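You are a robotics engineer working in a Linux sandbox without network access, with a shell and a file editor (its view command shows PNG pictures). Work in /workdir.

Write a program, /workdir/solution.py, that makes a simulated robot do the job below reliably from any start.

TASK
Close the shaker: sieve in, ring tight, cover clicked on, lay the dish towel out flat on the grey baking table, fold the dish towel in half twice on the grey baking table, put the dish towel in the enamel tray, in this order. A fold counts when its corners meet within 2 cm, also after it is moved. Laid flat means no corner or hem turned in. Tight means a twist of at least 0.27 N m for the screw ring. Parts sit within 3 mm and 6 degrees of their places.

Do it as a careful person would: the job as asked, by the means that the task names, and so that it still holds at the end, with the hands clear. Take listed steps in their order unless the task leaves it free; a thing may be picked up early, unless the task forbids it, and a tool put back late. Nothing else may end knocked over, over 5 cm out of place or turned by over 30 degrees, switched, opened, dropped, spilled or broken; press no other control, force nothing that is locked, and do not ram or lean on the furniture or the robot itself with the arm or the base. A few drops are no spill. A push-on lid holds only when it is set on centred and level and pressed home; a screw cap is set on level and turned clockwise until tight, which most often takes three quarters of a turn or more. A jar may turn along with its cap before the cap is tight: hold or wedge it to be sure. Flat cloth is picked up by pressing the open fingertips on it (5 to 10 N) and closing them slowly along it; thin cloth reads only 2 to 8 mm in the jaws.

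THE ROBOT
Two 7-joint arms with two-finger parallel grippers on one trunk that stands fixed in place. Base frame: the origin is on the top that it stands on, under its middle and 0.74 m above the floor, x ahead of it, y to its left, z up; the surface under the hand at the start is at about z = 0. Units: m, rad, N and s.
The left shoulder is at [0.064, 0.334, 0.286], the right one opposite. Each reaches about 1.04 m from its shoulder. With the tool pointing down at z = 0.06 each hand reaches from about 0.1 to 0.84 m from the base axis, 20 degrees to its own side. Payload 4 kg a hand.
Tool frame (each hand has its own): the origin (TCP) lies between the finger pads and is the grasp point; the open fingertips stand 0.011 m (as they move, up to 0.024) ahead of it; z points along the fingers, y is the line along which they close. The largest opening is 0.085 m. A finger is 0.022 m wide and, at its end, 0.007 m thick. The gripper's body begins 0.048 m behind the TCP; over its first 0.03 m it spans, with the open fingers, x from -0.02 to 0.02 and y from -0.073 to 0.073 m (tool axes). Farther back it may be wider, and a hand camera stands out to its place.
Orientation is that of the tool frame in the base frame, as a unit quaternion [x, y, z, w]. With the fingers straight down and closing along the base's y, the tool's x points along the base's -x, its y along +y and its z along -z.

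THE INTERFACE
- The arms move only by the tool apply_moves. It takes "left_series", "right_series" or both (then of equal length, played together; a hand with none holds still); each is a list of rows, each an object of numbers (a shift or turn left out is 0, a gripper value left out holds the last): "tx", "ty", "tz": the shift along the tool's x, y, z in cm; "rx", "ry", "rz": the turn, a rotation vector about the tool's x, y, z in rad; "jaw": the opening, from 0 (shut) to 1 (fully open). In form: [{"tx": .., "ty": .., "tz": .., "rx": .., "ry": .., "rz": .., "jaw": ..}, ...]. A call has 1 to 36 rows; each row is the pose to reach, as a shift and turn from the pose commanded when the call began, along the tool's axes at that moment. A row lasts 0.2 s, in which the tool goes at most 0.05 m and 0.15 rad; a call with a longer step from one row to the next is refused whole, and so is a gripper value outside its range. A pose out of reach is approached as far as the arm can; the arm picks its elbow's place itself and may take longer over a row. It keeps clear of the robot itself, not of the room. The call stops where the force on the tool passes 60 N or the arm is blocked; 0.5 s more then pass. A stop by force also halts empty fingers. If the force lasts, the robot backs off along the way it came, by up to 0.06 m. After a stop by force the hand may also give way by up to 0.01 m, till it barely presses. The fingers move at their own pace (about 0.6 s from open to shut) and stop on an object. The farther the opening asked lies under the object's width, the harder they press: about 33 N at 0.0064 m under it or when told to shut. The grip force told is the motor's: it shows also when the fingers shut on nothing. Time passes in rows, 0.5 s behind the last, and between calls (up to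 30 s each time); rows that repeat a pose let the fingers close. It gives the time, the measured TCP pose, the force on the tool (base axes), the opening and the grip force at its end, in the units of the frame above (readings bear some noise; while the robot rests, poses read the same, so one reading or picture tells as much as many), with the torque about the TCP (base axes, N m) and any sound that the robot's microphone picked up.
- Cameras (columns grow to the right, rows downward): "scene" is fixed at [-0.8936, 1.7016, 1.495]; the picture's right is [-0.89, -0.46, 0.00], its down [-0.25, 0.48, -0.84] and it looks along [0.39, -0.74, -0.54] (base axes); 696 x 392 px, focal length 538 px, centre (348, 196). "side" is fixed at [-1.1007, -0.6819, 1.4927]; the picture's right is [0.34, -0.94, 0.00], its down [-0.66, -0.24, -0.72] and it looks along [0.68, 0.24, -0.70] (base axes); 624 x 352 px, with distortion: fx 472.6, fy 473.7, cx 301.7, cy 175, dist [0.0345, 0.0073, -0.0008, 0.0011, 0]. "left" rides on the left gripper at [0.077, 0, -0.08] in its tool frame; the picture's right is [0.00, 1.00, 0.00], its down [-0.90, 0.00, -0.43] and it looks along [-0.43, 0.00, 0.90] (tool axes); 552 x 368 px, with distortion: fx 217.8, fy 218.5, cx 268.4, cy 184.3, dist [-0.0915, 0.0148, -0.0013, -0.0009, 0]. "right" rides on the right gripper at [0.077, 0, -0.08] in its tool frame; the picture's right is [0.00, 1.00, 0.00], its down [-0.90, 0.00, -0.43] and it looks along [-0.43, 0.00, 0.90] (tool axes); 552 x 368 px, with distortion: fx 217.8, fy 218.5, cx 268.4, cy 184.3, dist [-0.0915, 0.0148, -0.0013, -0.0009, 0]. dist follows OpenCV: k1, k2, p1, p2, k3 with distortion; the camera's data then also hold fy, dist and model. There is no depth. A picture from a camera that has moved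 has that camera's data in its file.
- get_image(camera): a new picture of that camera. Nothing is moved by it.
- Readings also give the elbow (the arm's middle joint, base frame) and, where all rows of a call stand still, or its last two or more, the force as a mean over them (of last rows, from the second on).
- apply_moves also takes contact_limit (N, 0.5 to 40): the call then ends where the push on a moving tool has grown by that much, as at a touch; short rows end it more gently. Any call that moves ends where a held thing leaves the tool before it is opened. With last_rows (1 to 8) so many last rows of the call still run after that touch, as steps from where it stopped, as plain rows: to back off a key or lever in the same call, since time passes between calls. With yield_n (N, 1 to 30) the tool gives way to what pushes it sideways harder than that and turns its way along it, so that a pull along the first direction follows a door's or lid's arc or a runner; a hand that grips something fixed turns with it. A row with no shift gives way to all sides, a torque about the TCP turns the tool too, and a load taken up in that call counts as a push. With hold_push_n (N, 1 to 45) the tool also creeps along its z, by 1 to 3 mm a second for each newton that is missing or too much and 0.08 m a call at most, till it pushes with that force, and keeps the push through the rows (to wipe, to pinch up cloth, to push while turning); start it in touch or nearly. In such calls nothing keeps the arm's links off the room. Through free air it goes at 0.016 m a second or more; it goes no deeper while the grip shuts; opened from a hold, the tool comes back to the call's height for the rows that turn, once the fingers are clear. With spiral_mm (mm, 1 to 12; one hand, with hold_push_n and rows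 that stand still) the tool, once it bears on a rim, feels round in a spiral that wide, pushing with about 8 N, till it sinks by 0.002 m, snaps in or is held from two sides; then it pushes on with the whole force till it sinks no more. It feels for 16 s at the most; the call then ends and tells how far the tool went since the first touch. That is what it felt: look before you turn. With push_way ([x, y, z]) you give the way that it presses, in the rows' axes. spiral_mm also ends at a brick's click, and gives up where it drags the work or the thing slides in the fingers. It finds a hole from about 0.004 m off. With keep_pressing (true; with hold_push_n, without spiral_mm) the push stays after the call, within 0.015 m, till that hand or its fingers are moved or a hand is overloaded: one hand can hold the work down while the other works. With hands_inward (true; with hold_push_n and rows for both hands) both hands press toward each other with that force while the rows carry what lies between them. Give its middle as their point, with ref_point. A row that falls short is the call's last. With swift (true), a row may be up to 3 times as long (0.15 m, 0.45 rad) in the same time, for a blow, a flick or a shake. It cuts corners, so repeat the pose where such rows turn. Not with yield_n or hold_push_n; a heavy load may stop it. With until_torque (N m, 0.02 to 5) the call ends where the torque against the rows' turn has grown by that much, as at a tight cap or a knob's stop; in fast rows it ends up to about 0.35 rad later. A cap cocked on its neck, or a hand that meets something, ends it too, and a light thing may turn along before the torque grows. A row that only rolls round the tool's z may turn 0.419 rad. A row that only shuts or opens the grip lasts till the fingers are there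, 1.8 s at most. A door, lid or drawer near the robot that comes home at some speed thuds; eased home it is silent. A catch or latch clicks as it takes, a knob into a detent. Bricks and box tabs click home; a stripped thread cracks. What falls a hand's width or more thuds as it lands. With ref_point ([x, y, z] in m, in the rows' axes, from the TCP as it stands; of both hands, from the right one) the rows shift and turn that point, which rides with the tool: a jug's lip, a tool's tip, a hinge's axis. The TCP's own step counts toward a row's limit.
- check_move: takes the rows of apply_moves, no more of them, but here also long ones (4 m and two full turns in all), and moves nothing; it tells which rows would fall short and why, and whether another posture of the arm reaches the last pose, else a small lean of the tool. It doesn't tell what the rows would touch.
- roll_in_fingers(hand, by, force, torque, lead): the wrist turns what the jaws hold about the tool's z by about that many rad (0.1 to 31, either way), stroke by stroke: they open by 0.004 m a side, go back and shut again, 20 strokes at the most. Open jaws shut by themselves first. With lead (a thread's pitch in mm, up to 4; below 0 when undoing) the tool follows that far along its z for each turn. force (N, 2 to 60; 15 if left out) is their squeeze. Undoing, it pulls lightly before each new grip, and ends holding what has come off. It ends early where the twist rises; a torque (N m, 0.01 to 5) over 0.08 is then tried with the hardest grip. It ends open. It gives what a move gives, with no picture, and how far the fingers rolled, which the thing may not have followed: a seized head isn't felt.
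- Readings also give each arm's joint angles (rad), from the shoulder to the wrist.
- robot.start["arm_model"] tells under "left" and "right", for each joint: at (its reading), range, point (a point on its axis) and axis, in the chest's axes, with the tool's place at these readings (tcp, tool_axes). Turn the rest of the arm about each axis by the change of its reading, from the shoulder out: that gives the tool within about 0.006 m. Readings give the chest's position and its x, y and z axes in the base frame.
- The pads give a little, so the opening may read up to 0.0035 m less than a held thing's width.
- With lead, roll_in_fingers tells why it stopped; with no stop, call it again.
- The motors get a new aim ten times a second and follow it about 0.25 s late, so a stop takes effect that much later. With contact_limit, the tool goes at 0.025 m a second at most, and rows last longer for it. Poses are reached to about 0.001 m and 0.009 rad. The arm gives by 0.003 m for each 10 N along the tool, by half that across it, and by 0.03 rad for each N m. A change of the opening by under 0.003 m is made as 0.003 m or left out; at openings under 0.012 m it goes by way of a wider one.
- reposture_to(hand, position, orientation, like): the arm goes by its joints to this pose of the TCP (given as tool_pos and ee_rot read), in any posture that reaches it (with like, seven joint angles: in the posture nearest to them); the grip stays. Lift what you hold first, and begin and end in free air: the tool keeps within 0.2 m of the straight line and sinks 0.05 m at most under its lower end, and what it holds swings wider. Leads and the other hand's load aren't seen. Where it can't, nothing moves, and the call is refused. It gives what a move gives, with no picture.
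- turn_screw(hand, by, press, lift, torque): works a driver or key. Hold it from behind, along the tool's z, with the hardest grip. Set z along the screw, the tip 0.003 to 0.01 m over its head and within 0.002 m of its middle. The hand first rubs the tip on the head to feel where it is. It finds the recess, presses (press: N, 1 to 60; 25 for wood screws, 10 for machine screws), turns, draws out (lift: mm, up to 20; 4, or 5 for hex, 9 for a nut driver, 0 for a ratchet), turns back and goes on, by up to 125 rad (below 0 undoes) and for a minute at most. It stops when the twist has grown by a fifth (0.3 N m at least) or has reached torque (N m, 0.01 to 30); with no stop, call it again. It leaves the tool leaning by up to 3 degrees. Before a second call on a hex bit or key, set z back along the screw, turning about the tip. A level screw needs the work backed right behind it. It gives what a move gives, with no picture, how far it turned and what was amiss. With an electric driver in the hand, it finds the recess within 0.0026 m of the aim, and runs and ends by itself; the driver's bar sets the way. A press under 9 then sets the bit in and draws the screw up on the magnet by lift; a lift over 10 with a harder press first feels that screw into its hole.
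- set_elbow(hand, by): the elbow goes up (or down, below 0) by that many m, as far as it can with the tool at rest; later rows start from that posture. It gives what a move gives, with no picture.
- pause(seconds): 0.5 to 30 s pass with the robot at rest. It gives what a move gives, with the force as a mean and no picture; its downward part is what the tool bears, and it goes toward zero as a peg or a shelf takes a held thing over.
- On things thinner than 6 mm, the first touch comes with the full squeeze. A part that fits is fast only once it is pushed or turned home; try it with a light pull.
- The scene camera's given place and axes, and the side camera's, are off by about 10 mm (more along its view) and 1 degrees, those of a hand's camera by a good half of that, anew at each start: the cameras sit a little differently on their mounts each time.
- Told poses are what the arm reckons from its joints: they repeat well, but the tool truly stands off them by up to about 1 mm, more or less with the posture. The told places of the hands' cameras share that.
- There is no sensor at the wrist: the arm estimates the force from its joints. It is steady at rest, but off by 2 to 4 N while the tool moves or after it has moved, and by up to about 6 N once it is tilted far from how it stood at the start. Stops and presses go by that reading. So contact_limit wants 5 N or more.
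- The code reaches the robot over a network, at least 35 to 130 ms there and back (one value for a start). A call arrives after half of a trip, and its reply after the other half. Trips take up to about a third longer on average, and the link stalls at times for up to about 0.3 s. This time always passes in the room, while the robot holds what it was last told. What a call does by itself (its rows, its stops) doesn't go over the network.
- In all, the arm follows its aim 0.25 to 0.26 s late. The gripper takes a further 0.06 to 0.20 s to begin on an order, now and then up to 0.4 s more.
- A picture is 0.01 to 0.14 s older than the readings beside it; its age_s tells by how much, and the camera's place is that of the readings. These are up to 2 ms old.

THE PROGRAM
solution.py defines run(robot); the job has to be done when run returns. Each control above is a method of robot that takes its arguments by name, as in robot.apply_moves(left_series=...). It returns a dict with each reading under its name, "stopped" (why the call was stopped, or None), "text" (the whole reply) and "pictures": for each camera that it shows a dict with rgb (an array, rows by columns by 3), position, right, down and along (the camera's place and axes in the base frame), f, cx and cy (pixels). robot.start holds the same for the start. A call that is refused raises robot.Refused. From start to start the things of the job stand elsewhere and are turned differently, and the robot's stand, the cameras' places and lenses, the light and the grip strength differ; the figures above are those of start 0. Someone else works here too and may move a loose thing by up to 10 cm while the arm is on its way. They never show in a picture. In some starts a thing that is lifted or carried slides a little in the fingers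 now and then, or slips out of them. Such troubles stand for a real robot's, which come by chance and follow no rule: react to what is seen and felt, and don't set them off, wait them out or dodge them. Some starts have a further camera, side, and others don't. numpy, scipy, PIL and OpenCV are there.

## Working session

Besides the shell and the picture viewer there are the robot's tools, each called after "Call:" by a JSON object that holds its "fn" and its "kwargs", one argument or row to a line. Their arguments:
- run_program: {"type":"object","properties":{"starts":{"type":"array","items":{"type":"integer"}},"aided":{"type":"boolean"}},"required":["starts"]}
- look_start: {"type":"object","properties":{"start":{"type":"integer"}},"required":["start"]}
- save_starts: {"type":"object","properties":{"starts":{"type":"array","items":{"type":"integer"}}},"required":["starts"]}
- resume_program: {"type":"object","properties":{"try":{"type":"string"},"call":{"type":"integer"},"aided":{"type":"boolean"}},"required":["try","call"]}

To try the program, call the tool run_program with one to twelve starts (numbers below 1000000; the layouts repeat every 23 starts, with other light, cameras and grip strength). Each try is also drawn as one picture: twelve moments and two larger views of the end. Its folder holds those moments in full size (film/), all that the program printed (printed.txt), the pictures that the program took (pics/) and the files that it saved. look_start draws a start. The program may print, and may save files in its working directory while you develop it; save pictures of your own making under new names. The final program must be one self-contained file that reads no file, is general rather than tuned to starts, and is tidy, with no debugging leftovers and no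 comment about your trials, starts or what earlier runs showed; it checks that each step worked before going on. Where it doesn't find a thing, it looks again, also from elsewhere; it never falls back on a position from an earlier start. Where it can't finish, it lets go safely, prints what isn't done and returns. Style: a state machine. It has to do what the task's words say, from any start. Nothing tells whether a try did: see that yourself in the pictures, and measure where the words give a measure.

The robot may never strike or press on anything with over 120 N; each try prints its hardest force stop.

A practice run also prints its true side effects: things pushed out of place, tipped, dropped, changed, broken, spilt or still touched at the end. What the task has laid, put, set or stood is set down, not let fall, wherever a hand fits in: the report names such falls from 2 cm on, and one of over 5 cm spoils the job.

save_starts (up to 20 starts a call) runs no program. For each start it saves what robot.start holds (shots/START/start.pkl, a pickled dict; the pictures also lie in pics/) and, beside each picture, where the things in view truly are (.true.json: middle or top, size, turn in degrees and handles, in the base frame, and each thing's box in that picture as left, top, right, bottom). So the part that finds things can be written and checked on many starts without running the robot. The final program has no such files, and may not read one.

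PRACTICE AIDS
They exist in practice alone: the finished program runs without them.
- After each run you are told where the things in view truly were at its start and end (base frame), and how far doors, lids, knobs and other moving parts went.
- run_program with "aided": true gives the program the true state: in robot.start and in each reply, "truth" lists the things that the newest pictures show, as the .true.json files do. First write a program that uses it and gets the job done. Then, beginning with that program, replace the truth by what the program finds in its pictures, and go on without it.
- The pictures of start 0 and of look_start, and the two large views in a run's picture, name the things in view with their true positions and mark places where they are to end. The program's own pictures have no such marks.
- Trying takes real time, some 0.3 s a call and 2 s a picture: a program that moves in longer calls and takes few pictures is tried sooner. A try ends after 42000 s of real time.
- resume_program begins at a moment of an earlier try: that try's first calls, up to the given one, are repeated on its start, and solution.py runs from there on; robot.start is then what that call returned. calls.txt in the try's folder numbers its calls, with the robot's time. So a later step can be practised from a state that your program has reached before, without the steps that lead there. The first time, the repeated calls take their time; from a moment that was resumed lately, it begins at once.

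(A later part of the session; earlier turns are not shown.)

```bash
cd /workdir; sed -n 300,346p src/f_towel.py; cat src/z_main.py
```

```text
        self.lay_out({h: down(yaws[h] + wrapped(-way * SIDE[h] * PI / 4 - yaws[h], PI)) for h in HANDS}, way, 0.26, 0.32)

    def lay_out(self, upright, way, widest, depth):
        """Let the towel hang between the hands, `depth` long, and lay it down along x, this way."""
        arms, start = self.arms, self.NEAR if way > 0 else self.FAR
        half = min(widest, norm((arms.place('left') - arms.place('right'))[:2]) / 2 - 0.01)

        def both(run, z, aside=0.0, width=0):
            x = start + way * run
            lean = leaning(-X, np.interp(x, (0.3, 0.6, 0.7), (-0.15, 0.2 + 0.4 * z, 0.35 + 1.1 * z)))
            return {h: holding(vec(x, SIDE[h] * (half + aside), z), lean @ leaning(Y * SIDE[h], 0.5) @ upright[h], width)
                    for h in HANDS}

        arms.go({h: to(off_wall(at_height(arms.place(h), 0.1))) for h in HANDS}, both(0.2, 0.28), both(0.08, 0.37), both(0, 0.37), soft=3)
        self.check_hold(*HANDS)
        arms.go(both(0, 0.37, widest - half), step=0.003, contact_limit=6)
        half = (self.tip('left') - self.tip('right'))[1] / 2 - 0.003
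        snap(self.eyes, 'taut', ['left'])  # DEV
        run = depth + 0.04
        arms.go(both(0, depth + 0.015), *[both(*step) for step in trailing(depth, run)], soft=3)
        self.check_hold(*HANDS)
        self.last_held = [self.tip(h) for h in HANDS]
        snap(self.eyes, 'laid')  # DEV
        arms.go({**both(run, 0.016, 0, 0.03), 'rows': 2})
        arms.leave(both(run, 0.07, 0.02, None))

    def in_place(self, corners):
        """Whether the towel lies such that both hands can work on it."""
        return (unit(corners[1] - corners[0])[1] > 0.97 and abs(corners[:, 1].mean()) < 0.06
                and self.NEAR < corners[:, 0].min() and corners[:, 0].max() < self.FAR - 0.007)

    def square_up(self, corners):
        """Take the skew out of the weave: press on the ends of the shorter diagonal and draw them apart."""
        arms, (left, right) = self.arms, corners[[1, 3] if skew(corners) > 0 else [2, 0]]
        key = corner_keys({'left': (left, unit(left - right)), 'right': (right, unit(right - left))})
        pulls = np.clip(np.arange(-3, 8) / 5, 0, 1) * (0.0032 + 0.36 * abs(skew(corners)))
        self.approach(key(0.05, 0.05, width=0))
        arms.leave(key(0.05, 0.003))
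        arms.call('apply_moves', hold_push_n=14, **{h + '_series': arms.series(h, [key(0.05 - pull, 0.003)[h] for pull in pulls]) for h in HANDS})
        arms.leave({h: to(arms.place(h) + Z * 0.05) for h in HANDS})

    def size_up(self, spots):
        """Look at corners from over the towel and from straight above: a tip that stands up shifts between the views."""
        key, sights = corner_keys(spots), {h: [] for h in spots}
        for move, inset in ((self.approach, 0.125), (self.arms.leave, 0.008)):
            move(key(inset, 0.04, width=0.06))
            for hand, (corner, out) in spots.items():


# ---------------------------------------------------------------- the state machine

State = collections.namedtuple('State', 'action step visits on_failure')
TIME_LIMIT = 2200               # after so many seconds the towel is not laid out any more
TROUBLE = (Failed, ValueError, IndexError, cv2.error)   # the others come of a picture that lacks what was expected


class Job:
    """Each state does one thing and names the next. A failure leads, by way of free hands, to the state's fallback."""

    STEPS = ('sieve in', 'ring tight', 'cover clicked on', 'towel laid flat', 'first fold', 'second fold', 'towel in the tray')

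    def __init__(self, robot):
        self.arms = Arms(robot)
        self.eyes = Eyes(self.arms)
        self.shaker = Shaker(self.arms, self.eyes)
        self.spreading = self.folding = None
        self.outline = self.corners = self.hem = self.tray = None   # what was last seen
        self.flaws = None                                           # which corners could not be smoothed
        self.spreads = self.pulls = 0                               # since the towel was last folded
        self.visits = collections.Counter()
        self.states = {
            'look round': State(self.look_round, 0, 3, 'look round'),
            'sieve': State(self.sieve, 0, 7, 'sieve'),
            'ring': State(self.ring, 1, 7, 'ring'),
            'cover': State(self.cover, 2, 7, 'cover'),
            'turn to towel': State(self.turn_to_towel, 3, 3, 'turn to towel'),
            'untangle': State(self.untangle, 3, 20, 'inspect'),
            'inspect': State(self.inspect, 3, 120, 'untangle'),
            'spread': State(self.spread, 3, 32, 'inspect'),
            'inspect corners': State(self.inspect_corners, 3, 80, 'inspect'),
            'smooth': State(self.smooth, 3, 32, 'inspect'),
            'square up': State(self.square_up, 3, 32, 'inspect'),
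            'first fold': State(self.first_fold, 4, 12, 'inspect'),
            'inspect half': State(self.inspect_half, 4, 24, 'inspect'),
            'second fold': State(self.second_fold, 5, 16, 'inspect half'),
            'find tray': State(self.find_tray, 6, 16, 'find tray'),
            'inspect quarter': State(self.inspect_quarter, 5, 16, 'inspect'),
            'put away': State(self.put_away, 6, 10, 'find tray'),
            'inspect tray': State(self.inspect_tray, 6, 10, 'take out'),
            'take out': State(self.take_out, 3, 10, 'inspect'),
        }

    def run(self, name='look round'):
        while name != 'done':
            state = self.states[name]
            self.visits[name] += 1
            say('STATE', name, 'call', self.arms.calls, 't', self.arms.reading['time'])  # DEV
            if name in getattr(self, 'stop', ()) or self.arms.reading['time'] > getattr(self, 'until', 1e9) + 110 * (state.step > 3 and name != 'first fold'): return  # DEV
            too_late = state.step <= self.STEPS.index('towel laid flat') and self.arms.reading['time'] > TIME_LIMIT
            if too_late or self.visits[name] > state.visits:
                return print('Not done:', ', '.join(self.STEPS[state.step:]))
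            try:
                name = state.action()
            except TROUBLE as trouble:
                print(f"{name}, at {self.arms.reading['time']:.0f} s: {trouble}")
                say('FAILED', name, trouble)  # DEV
                self.free_hands()
                name = state.on_failure
        print('Done:', ', '.join(self.STEPS))

    def free_hands(self):
        for _ in range(3):
            try:
                return self.spreading.let_go() if self.spreading else self.shaker.recover()
            except Failed as trouble:
                print(f'letting go: {trouble}')
                say('FAILED letting go', trouble)  # DEV

    # -- the shaker

    def look_round(self):
        self.shaker.prepare()
        return 'sieve'

    def sieve(self):
        self.shaker.put_sieve_in()
        return 'ring'

    def ring(self):
        self.shaker.screw_ring_on()
        return 'cover'

    def cover(self):
        self.shaker.click_cover_on()
        ring = RING.solid(self.shaker.can + Z * RING.seat, Z)
        self.spreading, self.folding = (kind(self.arms, self.eyes, self.shaker.board, [ring]) for kind in (Spreading, Folding))
        return 'turn to towel'

    # -- laying the towel flat

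    def turn_to_towel(self):
        self.spreading.take_posture()
        return 'untangle'

    def untangle(self):
        self.flaws = None
        self.spreading.untangle(filter(self.spreading.clear, self.outline.tips()) if self.outline else ())
        return 'inspect'

    def inspect(self):
        self.outline = None
        self.outline = self.spreading.survey()
        self.corners = self.outline.rectangle(LONG, SHORT, 0.025, stretch=(0.06, 0.28))
        if self.corners is not None and self.spreading.in_place(self.corners):
            return 'inspect corners'
        self.hem = self.outline.long_hem(self.spreading.clear, self.spreading.last_held)
        return 'spread' if self.hem else 'untangle'

    def inspect_corners(self):
        """Corners are smoothed where they lie; spreading the towel anew turns up what is tucked under."""
        if self.flaws is None:
            return 'smooth'
        if not self.flaws.any():
            if abs(skew(self.corners)) > 0.003 + 0.001 * self.pulls:
                return 'square up'
            if self.outline.rectangle(LONG, SHORT, 0.017, stretch=(0.03, 0.16)) is not None:
                return 'first fold'
        missing = self.outline.bluntness(self.corners)
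        tips = [Tip(corner - out * gap, out, PI / 2) for corner, out, gap in zip(self.corners, outward(self.corners), missing)]
        lacks = missing + self.flaws
        self.hem = tips[:2] if lacks[:2].sum() < lacks[2:].sum() else tips[2:]
        return 'spread'

    def patience(self):
        """The longer the work takes, the more is let pass."""
        return 0.001 * max(0, self.spreads - 5)

    def spread(self):
        self.flaws, self.spreads = None, self.spreads + 1
        self.spreading.spread(self.hem, self.outline.centre)
        return 'inspect'

    def smooth(self):
        """The far right corner will end on top of the others, where nothing holds it down."""
        spots, most = list(zip(self.corners, outward(self.corners))), BLUNTEST + self.patience()
        missing, tallest = self.outline.bluntness(self.corners), (0.0065, 0.011, 0.011, 0.011)
        flaws = np.zeros(4, bool)
        for hem in ({'left': 1, 'right': 0}, {'left': 2, 'right': 3}):
            seen = self.spreading.smooth(*({h: values[i] for h, i in hem.items()} for values in (spots, missing, tallest)), most)
            for hand, index in hem.items():
                flaws[index] = seen[hand].lack > most or (index == 0 and seen[hand].height > most)
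        self.flaws = flaws
        return 'inspect'

    def square_up(self):
        self.pulls += 1
        self.spreading.square_up(self.corners)
        return 'inspect'

    # -- folding it and putting it away

    def first_fold(self):
        self.flaws, self.spreads, self.pulls = None, 0, 0
        self.folding.first_fold(self.outline, self.corners)
        return 'inspect half'

    def see_packet(self, long, short, height):
        for _ in range(2):
            self.outline = self.folding.survey(height)
            self.corners = self.outline.rectangle(long, short, 0.019)
            if self.corners is not None:
                return
        raise Failed('the corners do not meet')

    def inspect_half(self):
        self.see_packet(SHORT + 0.004, LONG / 2 - 0.01, 0.004)
        return 'second fold'

    def second_fold(self):
        self.folding.second_fold(self.outline, self.corners)
        return 'find tray'

    def find_tray(self):
        self.tray = self.folding.find_tray()
        return 'inspect quarter'

    def inspect_quarter(self):
        self.see_packet(LONG / 2, SHORT / 2, 0.008)
        gap = self.folding.corner_gap('left', self.corners, np.argmax(self.corners @ (1, 1, 0)))
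        if gap > 0.018:
            raise Failed(f'the corners lie {1000 * gap:.0f} mm apart')
        return 'put away'

    def put_away(self):
        self.folding.put_away(self.corners, self.tray)
        return 'inspect tray'

    def inspect_tray(self):
        self.outline, inside = self.folding.see_in_tray(self.tray)
        corners = self.outline.rectangle(LONG / 2, SHORT / 2, 0.028)
        if not inside or corners is None:
            raise Failed('the towel does not lie folded inside the tray')
        gap = self.folding.corner_gap('right', corners, np.argmax(corners @ self.tray.axes @ (1, 1, 0)))
        if gap > 0.018:
            raise Failed(f'the corners lie {1000 * gap:.0f} mm apart')
        return 'done'

    def take_out(self):
        self.spreading.untangle([Tip(self.outline.centre + Z * 0.005, X, 0)])
        return 'inspect'


def run(robot):
    Job(robot).run()
```

```bash
cd /workdir; cat src/a_base.py; cat dev/stack.py
```

```text
"""Close a shaker, then lay out, fold and put away a dish towel, with two arms and their hand cameras."""
import collections
import contextlib
import itertools
import math
import os, pickle, time  # DEV

import cv2
import numpy as np
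from scipy.interpolate import CubicHermiteSpline
from scipy.ndimage import gaussian_filter1d, minimum_filter1d
from scipy.optimize import least_squares
from scipy.spatial.transform import Rotation as Rot

PI = math.pi
X, Y, Z = np.eye(3)
HANDS = ('left', 'right')
SIDE = {'left': 1, 'right': -1}
OTHER = {'left': 'right', 'right': 'left'}
SHOULDER = {h: np.array([0.06, 0.33 * SIDE[h], 0.286]) for h in HANDS}
OPEN = 0.085                    # widest opening of the jaws
LOOK_DOWN = 0.44                # pitch of a hand whose camera looks straight down
WALL_X, WALL_Y = 0.73, -0.925
CUPBOARD_X, CUPBOARD_Z = 0.405, 0.745
_log = []  # DEV
def say(*a):  # DEV
    if not _log: _log.append(open('log.txt', 'a', buffering=1))  # DEV
    print(*[np.round(x * 1.0, 4).tolist() if isinstance(x, (np.ndarray, float)) else x for x in a], file=_log[0])  # DEV


class Failed(Exception):
    """A step did not work out; the state machine decides what follows."""


class Parted(Failed):
    """A move ended because something that the fingers touched has left them."""


# ---------------------------------------------------------------- geometry

def vec(*values):
    return np.array(values, float)


def norm(v):
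    return np.linalg.norm(v, axis=-1)


def unit(v):
    return np.asarray(v, float) / np.maximum(norm(v), 1e-12)[..., None]


def turned(rotvec):
    return Rot.from_rotvec(rotvec).as_matrix()


def at_height(p, z):
    return vec(p[0], p[1], z)


def heading(v):
    return math.atan2(v[1], v[0])


def wrapped(angle, period=2 * PI):
    return (angle + period / 2) % period - period / 2


def down(yaw, pitch=0.0):
    """Fingers down. At yaw pi the camera is on the +x side; pitch leans the fingers toward the camera."""
    return turned(Z * yaw) @ np.diag([-1.0, 1.0, -1.0]) @ turned(Y * pitch)


def inward(hand, pitch, swing=0.0):
    """Fingers leaning toward the other arm with the camera beneath; swing points them toward +x."""
    return down(PI + SIDE[hand] * (PI / 2 + swing), -pitch)


def tip_ahead(width):
    """How far the fingertips stand ahead of the TCP at an opening."""
    return 0.011 + 0.013 * (1 - (width / OPEN) ** 2)


def to(position=None, axes=None, width=None):
    """One hand's part of a key pose; what is left out stays as it is."""
    return None if position is None else np.array(position, float), axes, width


def hand_spheres(position, axes, width):
    """Centres and radii of spheres that stand for the fingers, the gripper, its camera and the wrist."""
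    tip, half = tip_ahead(width), width / 2
    finger = [(half + 0.0035, tip - 0.003, 0.003), (half + 0.005, tip - 0.016, 0.005),
              (half + 0.009, tip - 0.034, 0.008), (0.6 * half + 0.036, -0.06, 0.013)]
    balls = [(x * max(0.004, 0.011 - r), y * s, z, r) for y, z, r in finger for x in (-1, 1) for s in (-1, 1)]
    balls += [(0, 0, -0.075, 0.03), (0, 0, -0.11, 0.042), (0, 0, -0.2, 0.05), (0, 0, -0.31, 0.055),
              (0.077, 0, -0.085, 0.025), (0.06, 0, -0.17, 0.04)]
    balls = np.array(balls)
    return position + balls[:, :3] @ axes.T, balls[:, 3]


def room_clearance(position, axes):
    """Distance of a hand's body from the table, the walls and the cupboard."""
    centres, radii = hand_spheres(position, axes, 0.04)
    x, y, z = centres[-10:].T
    cupboard = np.hypot(np.maximum(CUPBOARD_X - x, 0), np.maximum(CUPBOARD_Z - z, 0))
    return (np.min([cupboard, WALL_X - x, y - WALL_Y, z], axis=0) - radii[-10:]).min()


# ---------------------------------------------------------------- motion

class Chain:
    """Kinematics of one arm, used to choose plain elbow-up postures."""

    def __init__(self, start, hand):
        model, chest = start['arm_model'][hand], np.array(start['chest position'])
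        self.at, self.range = np.array(model['at']), np.array(model['range'])
        self.points, self.axes = np.array(model['point']) + chest, unit(model['axis'])
        self.tcp = np.array(model['tcp']) + chest
        self.tool = Rot.from_matrix(np.array(model['tool_axes']).T).as_matrix()

    def forward(self, joints):
        axes, shift = np.eye(3), np.zeros(3)
        for point, step in zip(self.points, turned(self.axes * (joints - self.at)[:, None])):
            shift, axes = shift + axes @ (point - step @ point), axes @ step
        return axes @ self.tcp + shift, axes @ self.tool

    def posture(self, position, axes):
        def misfit(joints):
            p, r = self.forward(joints)
            return np.r_[(p - position) * 10, Rot.from_matrix(r.T @ axes).as_rotvec() * 3,
                         joints * [0, 0.002, 0.02, 0, 0.004, 0, 0.002]]

        low, high = self.range[:, 0] + 0.05, self.range[:, 1] - 0.05
        low[5] = 0.05
        base = heading(position - self.points[0]) * self.axes[0][2]
        seeds = [np.clip([base, 0.5, 0, 1.6, 0, 1.0, roll], low + 0.01, high - 0.01) for roll in (0, 2, -2)]
        return min((least_squares(misfit, q, bounds=(low, high)) for q in seeds), key=lambda fit: fit.cost).x


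class Arms:
    """Moves both hands through key poses given in the base frame, and keeps the newest readings."""

    def __init__(self, robot):
        self.robot, self.reading = robot, robot.start
        self.snapped = False    # whether the microphone has picked up a snap
        self.calls, self.truth = 0, robot.start.get('truth')  # DEV
        if 'arm_model' not in robot.start: robot.start['arm_model'] = pickle.load(open('/workdir/shots/0/start.pkl', 'rb'))['arm_model']; robot.start.setdefault('chest position', [0, 0, 0.2858])  # DEV
        self.chain = {h: Chain(robot.start, h) for h in HANDS}

    def place(self, hand):
        return np.array(self.reading[hand + '_tool_pos'])

    def axes(self, hand):
        return Rot.from_quat(self.reading[hand + '_ee_rot']).as_matrix()

    def width(self, hand):
        return self.reading[hand + '_gripper_width']

    def force(self, hand):
        return np.array(self.reading[hand + '_force'])

    def call(self, control, **arguments):
        t0 = time.time(); self.calls += 1  # DEV
        try:
            reply = getattr(self.robot, control)(**arguments)
        except self.robot.Refused as refusal:
            say(self.calls, control, 'REFUSED', refusal)  # DEV
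            raise Failed(f'{control} was refused: {refusal}') from None
        self.snapped |= any(line.startswith('heard:') and ('snap' in line or 'click' in line) for line in reply['text'].split('\n'))
        if 'left_tool_pos' in reply:
            self.reading = reply
            say(self.calls, control[:5], 't=%.1f(%d)' % (reply['time'], time.time() - t0), *['%s %s F%s w%.4f g%d' % (h[0], np.round(self.place(h), 4).tolist(), reply[h + '_force'], self.width(h), reply[h + '_gripper_force']) for h in HANDS if h + '_series' in arguments or arguments.get('hand') == h])  # DEV
            [say('    |', l[:200]) for l in reply['text'].split('\n') if not l.startswith(('time:', 'left_', 'right_', 'chest', 'left joints', 'right joints', 'stops so'))]  # DEV
        if control == 'check_move' and 'short' in reply['text']: say(self.calls, 'check', reply['text'][:150])  # DEV
        if reply.get('truth'): self.truth = reply['truth']  # DEV
        return reply

    def series(self, hand, poses):
        """Rows for apply_moves that lead through these poses."""
        origin, frame = self.place(hand), self.axes(hand)
        rows = []
        for position, axes, width in poses:
            change = np.r_[frame.T @ (position - origin) * 100, Rot.from_matrix(frame.T @ axes).as_rotvec()]
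            rows.append(dict(zip(('tx', 'ty', 'tz', 'rx', 'ry', 'rz'), change.tolist())))
            if width is not None:
                rows[-1]['jaw'] = float(np.clip(width / OPEN, 0, 1))
        return rows

    def path(self, keys, step, soft):
        """One pose per row and hand. Corners are rounded over `soft` rows, else the ends are eased."""
        hands = [h for h in HANDS if any(h in key for key in keys)]
        now = {h: (self.place(h), self.axes(h)) for h in hands}
        poses = {h: [] for h in hands}
        for index, key in enumerate(keys):
            legs, count = {}, key.get('rows', 1)
            for h in hands:
                (p, r), (q, s, width) = now[h], key.get(h, to())
                now[h] = q, s = p if q is None else q, r if s is None else s
                legs[h] = p, r, q - p, Rot.from_matrix(r.T @ s).as_rotvec(), width
                count = max(count, math.ceil(max(norm(q - p) / step, norm(legs[h][3]) / 0.135)))
            shares = [1.0] * count
            if not soft and count >= 3 and index == len(keys) - 1:
                shares[-1:] = [0.7, 0.3]
            if not soft and count >= 3 and index == 0:
                shares[:1] = [0.3, 0.7]
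            for u in np.cumsum(shares) / sum(shares):
                for h, (p, r, shift, turn, width) in legs.items():
                    poses[h].append((p + shift * u, r @ turned(turn * u), width))
        for h in hands if soft else ():
            padded = [(self.place(h), self.axes(h), None)] * (soft - 1) + poses[h] + poses[h][-1:] * (soft - 1)
            windows = [padded[i:i + soft] for i in range(len(padded) - soft + 1)]
            poses[h] = [(np.mean([p for p, _, _ in w], axis=0),
                         Rot.from_matrix([r for _, r, _ in w]).mean().as_matrix(), w[0][2]) for w in windows]
        return poses

    def go(self, *keys, step=0.046, soft=0, **options):
        """Move through key poses, each a dict of hand: to(...), with 'rows' for its least duration."""
        poses = self.path(keys, step, soft)
        for h, rows in poses.items():
            least = min(0.008, room_clearance(self.place(h), self.axes(h)) - 0.002)
            if min(room_clearance(p, r) for p, r, _ in rows) < least:
                raise Failed(f'the {h} hand would come too near the furniture')
        count = len(next(iter(poses.values())))
        size = math.ceil(count / math.ceil(count / 36))
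        for first in range(0, count, size):
            rows = {h + '_series': self.series(h, poses[h][first:first + size]) for h in poses}
            reply = self.call('apply_moves', **rows, **options)
            if 'out of reach' in reply['text']:
                raise Failed('a pose was out of reach')
            if reply['stopped'] and 'as was asked' not in reply['text']:
                raise (Parted if 'left the tool' in reply['text'] else Failed)(reply['stopped'])
            if reply['stopped']:
                break
        return reply

    def move(self, hand, *keys, **options):
        return self.go(*[{hand: key} for key in keys], **options)

    def grip(self, hand, width, rows=2):
        return self.go({hand: to(width=width), 'rows': rows})

    def leave(self, *keys, **options):
        """Move with fingers that are not meant to keep what they touch."""
        for _ in range(3):
            with contextlib.suppress(Parted):
                return self.go(*keys, **options)
        return self.go(*keys, **options)

    def settle(self, hand, position, axes):
        """Take out what is left of the arm's following error."""
        if norm((self.place(hand) - position)[:2]) > 0.0005:
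            self.go({hand: to(position, axes), 'rows': 2})

    def feel(self, hand, shift, limit=6):
        """Move slowly until the hand or its load touches something; tells whether it did."""
        return bool(self.move(hand, to(self.place(hand) + shift), step=0.004, contact_limit=limit)['stopped'])

    def reaches(self, hand, *keys):
        poses = self.path([{hand: key} for key in keys], 1.0, 0)[hand]
        if min(room_clearance(p, r) for p, r, _ in poses) < 0.008:
            return False
        poses = poses[::-1][::math.ceil(len(poses) / 12)][::-1] if len(poses) > 36 else poses
        return 'fall short' not in self.call('check_move', **{hand + '_series': self.series(hand, poses)})['text']

    def reposture(self, hand, position, axes):
        position = np.array(position, float)
        self.call('reposture_to', hand=hand, position=position.tolist(),
                  orientation=Rot.from_matrix(axes).as_quat().tolist(),
                  like=self.chain[hand].posture(position, axes).tolist())

    def travel(self, hand, position, axes, width=None):
        """Go through free air: straight if the arm can, else by its joints."""
        if self.reaches(hand, to(position, axes, width)):
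            self.move(hand, to(position, axes, width))
        else:
            self.reposture(hand, position, axes)
            if width is not None:
                self.grip(hand, width)

"per second fold: the four corners (T Ti Bi B) in the packet's frame at each stage, and the largest gap"
import sys,re,numpy as np
def cs(l): return np.array([[int(v) for v in p.split()] for p in re.findall(r'\(([-\d ]+)\)',l)])
for d in sys.argv[1:]:
    L=open(d+'/log.txt').read().split('\n'); order=None; on=False; state=''
    for i,l in enumerate(L):
        if l.startswith('GAPS') and '(' in l: c=cs(l); tag=l.split()[1]
        if l.startswith('STATE'): state=l[6:l.index(' call')]
        if l.startswith('STATE first fold'): order=[np.argmax(c@w) for w in((1,-1,0),(1,1,0),(-1,1,0),(-1,-1,0))]; flat=c[order,2]
        if l.startswith('CENTRED'):
            if order is None:
                f=np.argsort(-c[:,0]); T=max(f[:2],key=lambda k:c[k,2]-c[k,1]*.01); T=int(open(d+'/top').read()) if __import__('os').path.exists(d+'/top') else T
                Ti=[k for k in f[:2] if k!=T][0]; order=[T,Ti,(T+2)%4,(Ti+2)%4]; flat=None
            h=c[order]; on=True; print(d[5:],'order',''.join(map(str,order)),'flat z',flat,'half: lower short y',h[1,1]-h[0,1],h[2,1]-h[3,1],'lower-upper x',h[1,0]-h[0,0],h[2,0]-h[3,0],l[l.index(']]')+3:])
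        if state in('inspect','untangle','take out'): on=False
        if on and l.startswith('GAPS') and '(' in l and (tag in('landed','pressed','taut') or tag=='survey'):
            q=c[order].astype(float); u=np.array([0.995,0.1,0])
            if state=='inspect tray':
                r=[x for x in L[i:i+4] if x.startswith('RECT')]
                if r:
                    r=np.array(eval(r[0][5:r[0].index(' sides')]),float); u=np.r_[r[1]-r[0]+r[2]-r[3],0]; u/=np.linalg.norm(u); u*=np.sign(u[:2]@(q.mean(0)[:2]-r.mean(0)))
            v=np.cross([0,0,1],u); x,y=q@u,q@v; D=np.linalg.norm(q[:,None]-q,axis=-1)
            print('   %-8s x'%(tag if tag!='survey' else state[8:]),np.round(x-x.max()).astype(int),'y',np.round(y-y.max()).astype(int),'z',c[order,2],'gap %.0f (2D %.0f)'%(D.max(),np.linalg.norm(q[:,None,:2]-q[:,:2],axis=-1).max()))
        if on and l.startswith(('STAGGER','FAILED')): print('      ',l[:60] if l[0]=='F' else ' '.join(l.split()[:3]))
```

```bash
cd /workdir; cat src/e_sight.py; ls dev; cat dev/t.py
```

```text
# ---------------------------------------------------------------- seeing the towel and the tray

LONG, SHORT = 0.49, 0.337       # the towel's sides
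CHECK = 0.035                   # from one of its stripes to the next
Tip = collections.namedtuple('Tip', 'place out angle')
Corner = collections.namedtuple('Corner', 'tip height blunt lack')


def disc(radius):
    return cv2.getStructuringElement(cv2.MORPH_ELLIPSE, (2 * radius + 1,) * 2)


def skew(corners):
    """How far a four-sided shape leans: the shift of its second end, toward the robot, against the first."""
    sides = np.roll(corners, -1, axis=0) - corners
    return (sides[0] - sides[2]) @ unit(sides[1] - sides[3]) / 2


def dye(view):
    """How much of the towel's red each pixel shows; wood and enamel, which are yellow too, show none."""
    return view.redness - np.maximum(view.yellowness, 0) * 0.8


class Plan:
    """Views joined into a map of a level plane, with a pixel to the millimetre (rows along x, columns along y)."""

    def __init__(self, views, centre, reach, solids=(), height=0.002):
        self.origin = vec(centre[0] - reach[0], centre[1] - reach[1], height)
        cells = np.moveaxis(np.mgrid[:int(2000 * reach[0]), :int(2000 * reach[1])], 0, -1)
        points = self.world(cells)
        self.dye, self.level, self.yellow, best = (np.zeros(cells.shape[:2], np.float32) for _ in range(4))
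        for view in views:
            coarse = view.project(self.world(np.moveaxis(np.mgrid[1.5:len(cells):4, 1.5:cells.shape[1]:4], 0, -1)))
            pixels = cv2.resize(coarse.astype(np.float32), None, fx=4, fy=4)[:len(cells), :cells.shape[1]]
            pixels = np.pad(pixels, [(0, n - m) for n, m in zip(cells.shape, pixels.shape)], 'edge')
            sharpness = (sample(view.clear(solids, 4), pixels) > 0.99) * (view.place[2] - height) / norm(points - view.place) ** 3
            better = sharpness > best
            for target, image in ((self.dye, dye(view)), (self.level, view.level), (self.yellow, view.yellowness)):
                target[better] = sample(image, pixels)[better]
            best = np.maximum(best, sharpness)
        self.seen = best > 0

    def world(self, cells):
        return self.origin + np.concatenate([cells * 0.001, np.zeros(np.shape(cells)[:-1] + (1,))], axis=-1)

    def at(self, image, points):
        return sample(image.astype(np.float32), (points - self.origin)[..., 1::-1] * 1000)

    def grain(self, points, way):
        """How well the checks round these points run along and across a direction, from -1 to 1."""
        smooth = cv2.GaussianBlur(self.dye, (0, 0), 1.5)
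        slope = (cv2.Sobel(smooth, -1, 0, 1) + 1j * cv2.Sobel(smooth, -1, 1, 0)) * np.exp(-1j * heading(way))
        power = np.abs(slope) ** 2 * cv2.erode(self.seen.astype(np.uint8), disc(5))
        fit, misfit = (self.at(cv2.blur(power * wave(4 * np.angle(slope)), (36, 36)), points) for wave in (np.cos, np.sin))
        return fit / (np.hypot(fit, misfit) + 1e-3)

    def section(self, place, across, inside):
        """Across a strip of the towel that begins at a place: the offsets of its middle and of the nearest pale stripe."""
        offsets, depths = np.arange(-0.2, 0.2, 0.0005), np.arange(0.008, 0.05, 0.001)
        points = place + offsets[:, None, None] * across + depths[:, None] * inside
        seen = self.at(self.seen, points)
        profile = (self.at(self.dye, points) * seen).sum(axis=1) / np.maximum(seen.sum(axis=1), 1)
        dyed, bell = offsets[profile > 0.12], np.cos(np.clip(offsets / CHECK, -1, 1) * PI / 2) ** 2
        if not len(dyed) or abs(np.ptp(dyed) - SHORT) > 0.03:
            raise Failed("the towel's width is not in view")
        say('WIDTH', mm(dyed[[0, -1]]))  # DEV
        return (dyed[0] + dyed[-1]) / 2, np.angle(-(profile * bell) @ np.exp(2j * PI * offsets / CHECK)) * CHECK / (2 * PI)

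    def towel(self):
        """The cells that the towel covers: its checks, with the pale stripes between them closed."""
        dyed = self.dye > np.maximum(0.1, 0.45 * cv2.dilate(self.dye, disc(3)))
        dyed = cv2.morphologyEx(dyed.astype(np.uint8), cv2.MORPH_OPEN, np.ones((3, 3)))
        dyed &= cv2.dilate((self.dye > 0.45).astype(np.uint8), disc(16))
        patches = blobs(cv2.morphologyEx(dyed, cv2.MORPH_CLOSE, disc(9)), 6000)
        if not patches:
            raise Failed('the towel is not in view')
        return patches[0]


class Outline:
    """The edge of the towel on a plan, as points in order round it."""

    def __init__(self, plan):
        self.plan, self.mask = plan, plan.towel()
        cells = max(cv2.findContours(self.mask.astype(np.uint8), cv2.RETR_EXTERNAL, cv2.CHAIN_APPROX_NONE)[0], key=len)
        self.area, cells = cv2.contourArea(cells) * 1e-6, cells[:, 0, ::-1]
        self.points = plan.world(cells) * [1, 1, 0]
        self.true = cv2.erode(plan.seen.astype(np.uint8), disc(4), borderValue=0)[tuple(cells.T)] > 0
        self.centre = plan.world(np.argwhere(self.mask).mean(axis=0)) * [1, 1, 0]

    def line(self, start, end):
        """The straight piece of edge near a stretch: a point on it, and its direction."""
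        along = unit(end - start)
        offsets = self.points[self.true] - start
        near = (0 < offsets @ along) & (offsets @ along < norm(end - start)) & (np.abs(offsets @ np.cross(Z, along)) < 0.02)
        if near.sum() < 25:
            raise Failed("the towel's edge is not in view")
        dx, dy, x, y = cv2.fitLine((offsets[near, :2] * 1000).astype(np.float32), cv2.DIST_L1, 0, 0.01, 0.01).ravel()
        return start + vec(x, y, 0) / 1000, vec(dx, dy, 0) * np.sign(vec(dx, dy, 0) @ along)

    def corner(self, tip, first, second, stretch):
        """Where the edges that leave a tip in about these directions meet, as judged from a stretch of them."""
        for _ in range(2):
            (p, first), (q, second) = (self.line(tip + way * stretch[0], tip + way * stretch[1]) for way in (first, second))
            if abs(first @ second) > 0.9:
                raise Failed('the towel has no corner there')
            tip = p + first * np.linalg.solve(np.c_[first[:2], -second[:2]], (q - p)[:2])[0]
        return tip

    def tips(self):
        """Where the outline comes to a point: the place, the way it points and its angle."""
        ring, found = gaussian_filter1d(self.points, 3, axis=0, mode='wrap'), []
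        back, ahead = (unit(np.roll(ring, shift, axis=0) - ring) for shift in (26, -26))
        angles, out = np.arccos(np.clip((back * ahead).sum(axis=1), -1, 1)), -unit(back + ahead)
        convex = self.plan.at(self.mask, ring - out * 0.01) > self.plan.at(self.mask, ring + out * 0.01)
        angles[~convex | ~minimum_filter1d(self.true, 21, mode='wrap')] = PI
        for i in np.flatnonzero((angles == minimum_filter1d(angles, 51, mode='wrap')) & (angles < 2.5)):
            found.append(Tip(self.points[i], out[i], angles[i]))
        return found

    def long_hem(self, usable, shunned):
        """The two tips that are likeliest to be the ends of an uncovered long hem; None if there are none.

        Tips near the shunned places are second choice.
        """
        found = []
        for first, second in itertools.combinations(filter(usable, self.tips()), 2):
            way, length = second.place - first.place, norm(second.place - first.place)
            if LONG - 0.075 < length < LONG + 0.025:
                line, inside = first.place + np.linspace(0.08, 0.92, 16)[:, None] * way, unit(np.cross(Z, way))
                inside *= np.sign(inside @ (self.centre - first.place))
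                straight = self.plan.grain(line + inside * 0.028, way).mean()
                bare = 1 - self.plan.at(self.mask, line - inside * 0.02).mean()
                blunt = sum(max(0, tip.angle - 1.75) for tip in (first, second))
                score = straight + 0.5 * bare - blunt - 6 * abs(length - LONG)
                dislike = 0.3 * sum(norm(tip.place - place) < 0.08 for tip in (first, second) for place in shunned)
                say('hem', first.place, second.place, 'len %.3f straight %.2f bare %.2f blunt %.2f -> %.2f - %.1f' % (length, straight, bare, blunt, score, dislike))  # DEV
                if score > 0.25:
                    found.append((score - dislike, [first, second]))
        return max(found, key=lambda hem: hem[0])[1] if found else None

    def corners(self, stretch):
        """The corners of a four-sided towel, anticlockwise, beginning with a long side that runs toward +y or +x."""
        centre, size, angle = cv2.minAreaRect((self.points[:, :2] * 1000).astype(np.float32))
        along = turned(Z * (math.radians(angle) + PI / 2 * (size[1] > size[0])))[:, 0]
        along *= np.sign(along @ (0.5, 1, 0))
        across = np.cross(Z, along)
        return np.array([self.corner((vec(*centre, 0) + along * a * max(size) / 2 + across * b * min(size) / 2) / 1000,
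                                     -along * a, -across * b, stretch) for a, b in ((-1, -1), (1, -1), (1, 1), (-1, 1))])

    def bluntness(self, corners):
        return np.array([norm(self.points - corner).min() for corner in corners])

    def rectangle(self, long, short, slack, stretch=(0.022, 0.11)):
        """The corners, if the towel is a straight-sided rectangle of this size within the slack; else None."""
        try:
            corners = self.corners(stretch)
        except Failed:
            return None
        sides = np.roll(corners, -1, axis=0) - corners
        points = self.points[self.true & (norm(self.points[:, None] - corners).min(axis=1) > 0.05)]
        bulge = np.abs(np.einsum('psk,sk->ps', points[:, None] - corners, unit(np.cross(Z, sides)))).min(axis=1).max()
        say('RECT', mm(corners[:, :2]), 'sides', mm(norm(sides)), 'bulge', mm(bulge), 'skew', mm(skew(corners)), 'blunt', mm(self.bluntness(corners)))  # DEV
        return corners if max(*np.abs(norm(sides) - (long, short) * 2), bulge, abs(skew(corners)) / 2) < slack else None

    def stripe_phase(self, start, end):
        """Where the stripes lie against the edge between two corners, as a complex number."""
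        along, depths, phase = unit(end - start), np.arange(-0.02, 0.1, 0.0005), 0
        edge = start + np.arange(0.04, norm(end - start) - 0.04, 0.001)[:, None] * along
        dyed = self.plan.at(self.plan.dye, edge[:, None] + depths[:, None] * np.cross(Z, along))
        for first in range(0, len(edge) - 70, 35):
            profile = dyed[first:first + 70].mean(axis=0)
            depth = depths - depths[np.argmax(profile > 0.2 * profile[depths > 0.03].mean())]
            phase += (profile * (np.abs(depth - 0.006 - CHECK) < CHECK)) @ np.exp(2j * PI * depth / CHECK)
        return phase

    def pale_hems(self, corners):
        """Whether the flat towel ends in a pale stripe along its first and along its last side; opposite hems differ."""
        phases = np.array([self.stripe_phase(*side) for side in zip(corners, np.roll(corners, -1, axis=0))])
        return (phases[[0, 3]] * phases[[2, 1]].conj()).imag > 0

    def middle(self, start, end):
        """The point of the edge halfway between two corners."""
        halfway = (start + end) / 2
        point, along = self.line(halfway - unit(end - start) * 0.07, halfway + unit(end - start) * 0.07)
        return point + along * ((halfway - point) @ along)


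def cloth_near(view, corner, out, solids):
    """The cloth that a close view shows round a corner: how far each point lies ahead of it along `out`, and aside."""
    ahead, aside = np.mgrid[-0.06:0.03:0.0005, -0.06:0.06:0.0005]
    pixels = view.project(corner + Z * 0.001 + ahead[..., None] * out + aside[..., None] * np.cross(Z, out))
    seen = sample(view.clear(solids), pixels) > 0.99
    near = cv2.dilate((sample(dye(view), pixels) > 0.4).astype(np.uint8), disc(24)) > 0
    warmth = sample(view.redness + view.yellowness, pixels)
    if (seen & ~near).any():
        warmth -= np.median(warmth[seen & ~near])
    cloth = (warmth > np.maximum(0.1, 0.4 * cv2.dilate(warmth, disc(3)))) & near & seen
    cloth = cv2.morphologyEx(cloth.astype(np.uint8), cv2.MORPH_OPEN, disc(2))
    for patch in blobs(cv2.morphologyEx(cloth, cv2.MORPH_CLOSE, disc(10))):
        return ahead[patch], aside[patch]
    raise Failed("the towel's corner is not in view")


def nose(ahead, aside):
    """How far the cloth reaches out at a corner, and how much it lacks there of filling a right angle."""
    reach = ahead.max()
    end = ahead > reach - 0.016
    return reach, ((ahead + aside)[end].max() + (ahead - aside)[end].max()) / 2 - reach


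def outer_corners(view, corner, out, solids):
    """The corners of a stack that stick out farthest toward either side."""
    ahead, aside = cloth_near(view, corner, out, solids)
    picks = [np.argmax(ahead + slant * aside - (ahead < ahead.max() - 0.03)) for slant in (-0.42, 0.42)]
    return [corner + ahead[i] * out + aside[i] * np.cross(Z, out) for i in picks]


def top_corner(view, corner, ways, pale):
    """The corner of a stack's top layer, by its checks. The ways lead inward from its long hem and from its short one."""
    depths, bands = np.arange(0.002, 0.002 + 2 * CHECK, 0.0005), np.arange(0.006, 0.054, 0.001)
    dyed = dye(view)
    for _ in range(3):
        shifts = []
        for way, other, stripe in zip(ways, ways[::-1], np.where(pale, 0.003, (0.024, 0.03))):
            checks = sample(dyed, view.project(corner + depths[:, None, None] * way + bands[:, None] * other))
            phases = -(np.hanning(len(depths)) * np.exp(2j * PI * (depths - stripe) / CHECK)) @ checks
            near, far = phases.reshape(2, -1).sum(axis=1)
            shifts.append((np.angle(near) + 0.75 * np.angle(near * far.conj())) * CHECK / (2 * PI))
        corner = corner + shifts @ ways
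    return corner


class Tray:
    """The enamel tray, found as a rectangle of its size that is creamier than the table."""

    HALF, RIM = vec(0.155, 0.125), 0.028

    def __init__(self, views):
        plan, cell = Plan(views, (0.2, -0.62), (0.264, 0.3), height=self.RIM), 3
        cream = np.clip((cv2.blur(plan.yellow, (5, 5)) - np.percentile(plan.yellow[plan.seen], 40)) / 0.025 - 1, -1, 1)
        votes = (cream * (plan.seen & ~cv2.dilate((plan.dye > 0.15).astype(np.uint8), disc(12)).astype(bool)))[::cell, ::cell]
        grid, fits = np.moveaxis(np.mgrid[-80:81, -80:81], 0, -1) * cell * 0.001, []
        for yaw in np.radians(np.arange(-90, 90, 2)):
            beyond = (np.abs(grid @ turned(Z * yaw)[:2, :2]) - self.HALF).max(axis=-1)
            band = (np.clip(-beyond / 0.002, -1, 1) * (np.abs(beyond) < 0.03)).astype(np.float32)
            score = cv2.filter2D(votes, -1, band, borderType=cv2.BORDER_CONSTANT) / np.abs(band).sum()
            fits.append((score.max(), yaw, np.array(np.unravel_index(score.argmax(), score.shape))))
        score, yaw, place = max(fits, key=lambda fit: fit[0])
        self.centre, self.axes = plan.world(place * cell) * [1, 1, 0], turned(Z * yaw)
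        say('TRAY', self.centre, round(math.degrees(yaw)), float(score))  # DEV
        if score < 0.45:
            raise Failed('the tray is not in view')

    def beyond(self, points):
        """How far points lie outside the rim (below 0: inside)."""
        return (np.abs((points - self.centre) @ self.axes)[..., :2] - self.HALF).max(axis=-1)


def red_patch(view, solids=()):
    """Where the towel lies as one view shows it, as points of the table; None if it does not show."""
    red = cv2.morphologyEx(((dye(view) > 0.45) * view.clear(solids)).astype(np.uint8), cv2.MORPH_OPEN, np.ones((2, 2)))
    for patch in blobs(cv2.morphologyEx(red, cv2.MORPH_CLOSE, disc(6)), 300)[:2]:
        points = view.on_plane(pixels_of(patch), 0.02) * [1, 1, 0]
        x, y, _ = np.median(points, axis=0)
        if -0.07 < x < WALL_X and WALL_Y < y < 0.47:
            return points
    return None
build.py
cfeat.py
cfeat2.py
cset.py
cshow.py
diff.py
dry.py
dry2.py
e_sight_air.py
f_towel_air.py
f_towel_v1.py
face.py
ff.py
fold_head.py
fold_tail.py
g.sh
geo.py
hooks.py
l.sh
last.sh
layers.py
lib0.py
lib1.py
lib2.py
lint.py
load.py
mont.py
off.py
r.sh
seq.py
shear.py
spreads.py
stack.py
state_200.pkl
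state_201.pkl
state_202.pkl
state_203.pkl
state_204.pkl
state_205.pkl
state_206.pkl
state_207.pkl
state_208.pkl
state_209.pkl
state_210.pkl
state_211.pkl
state_3.pkl
state_6.pkl
sum.sh
sv.py
t.py
t1.py
t_const.py
t_parts.py
t_parts2.py
t_plan.py
t_tips.py
top.py
tow.py
x.sh
def run(robot):
    job=setup(robot); job.until=640; job.run('turn to towel')
```

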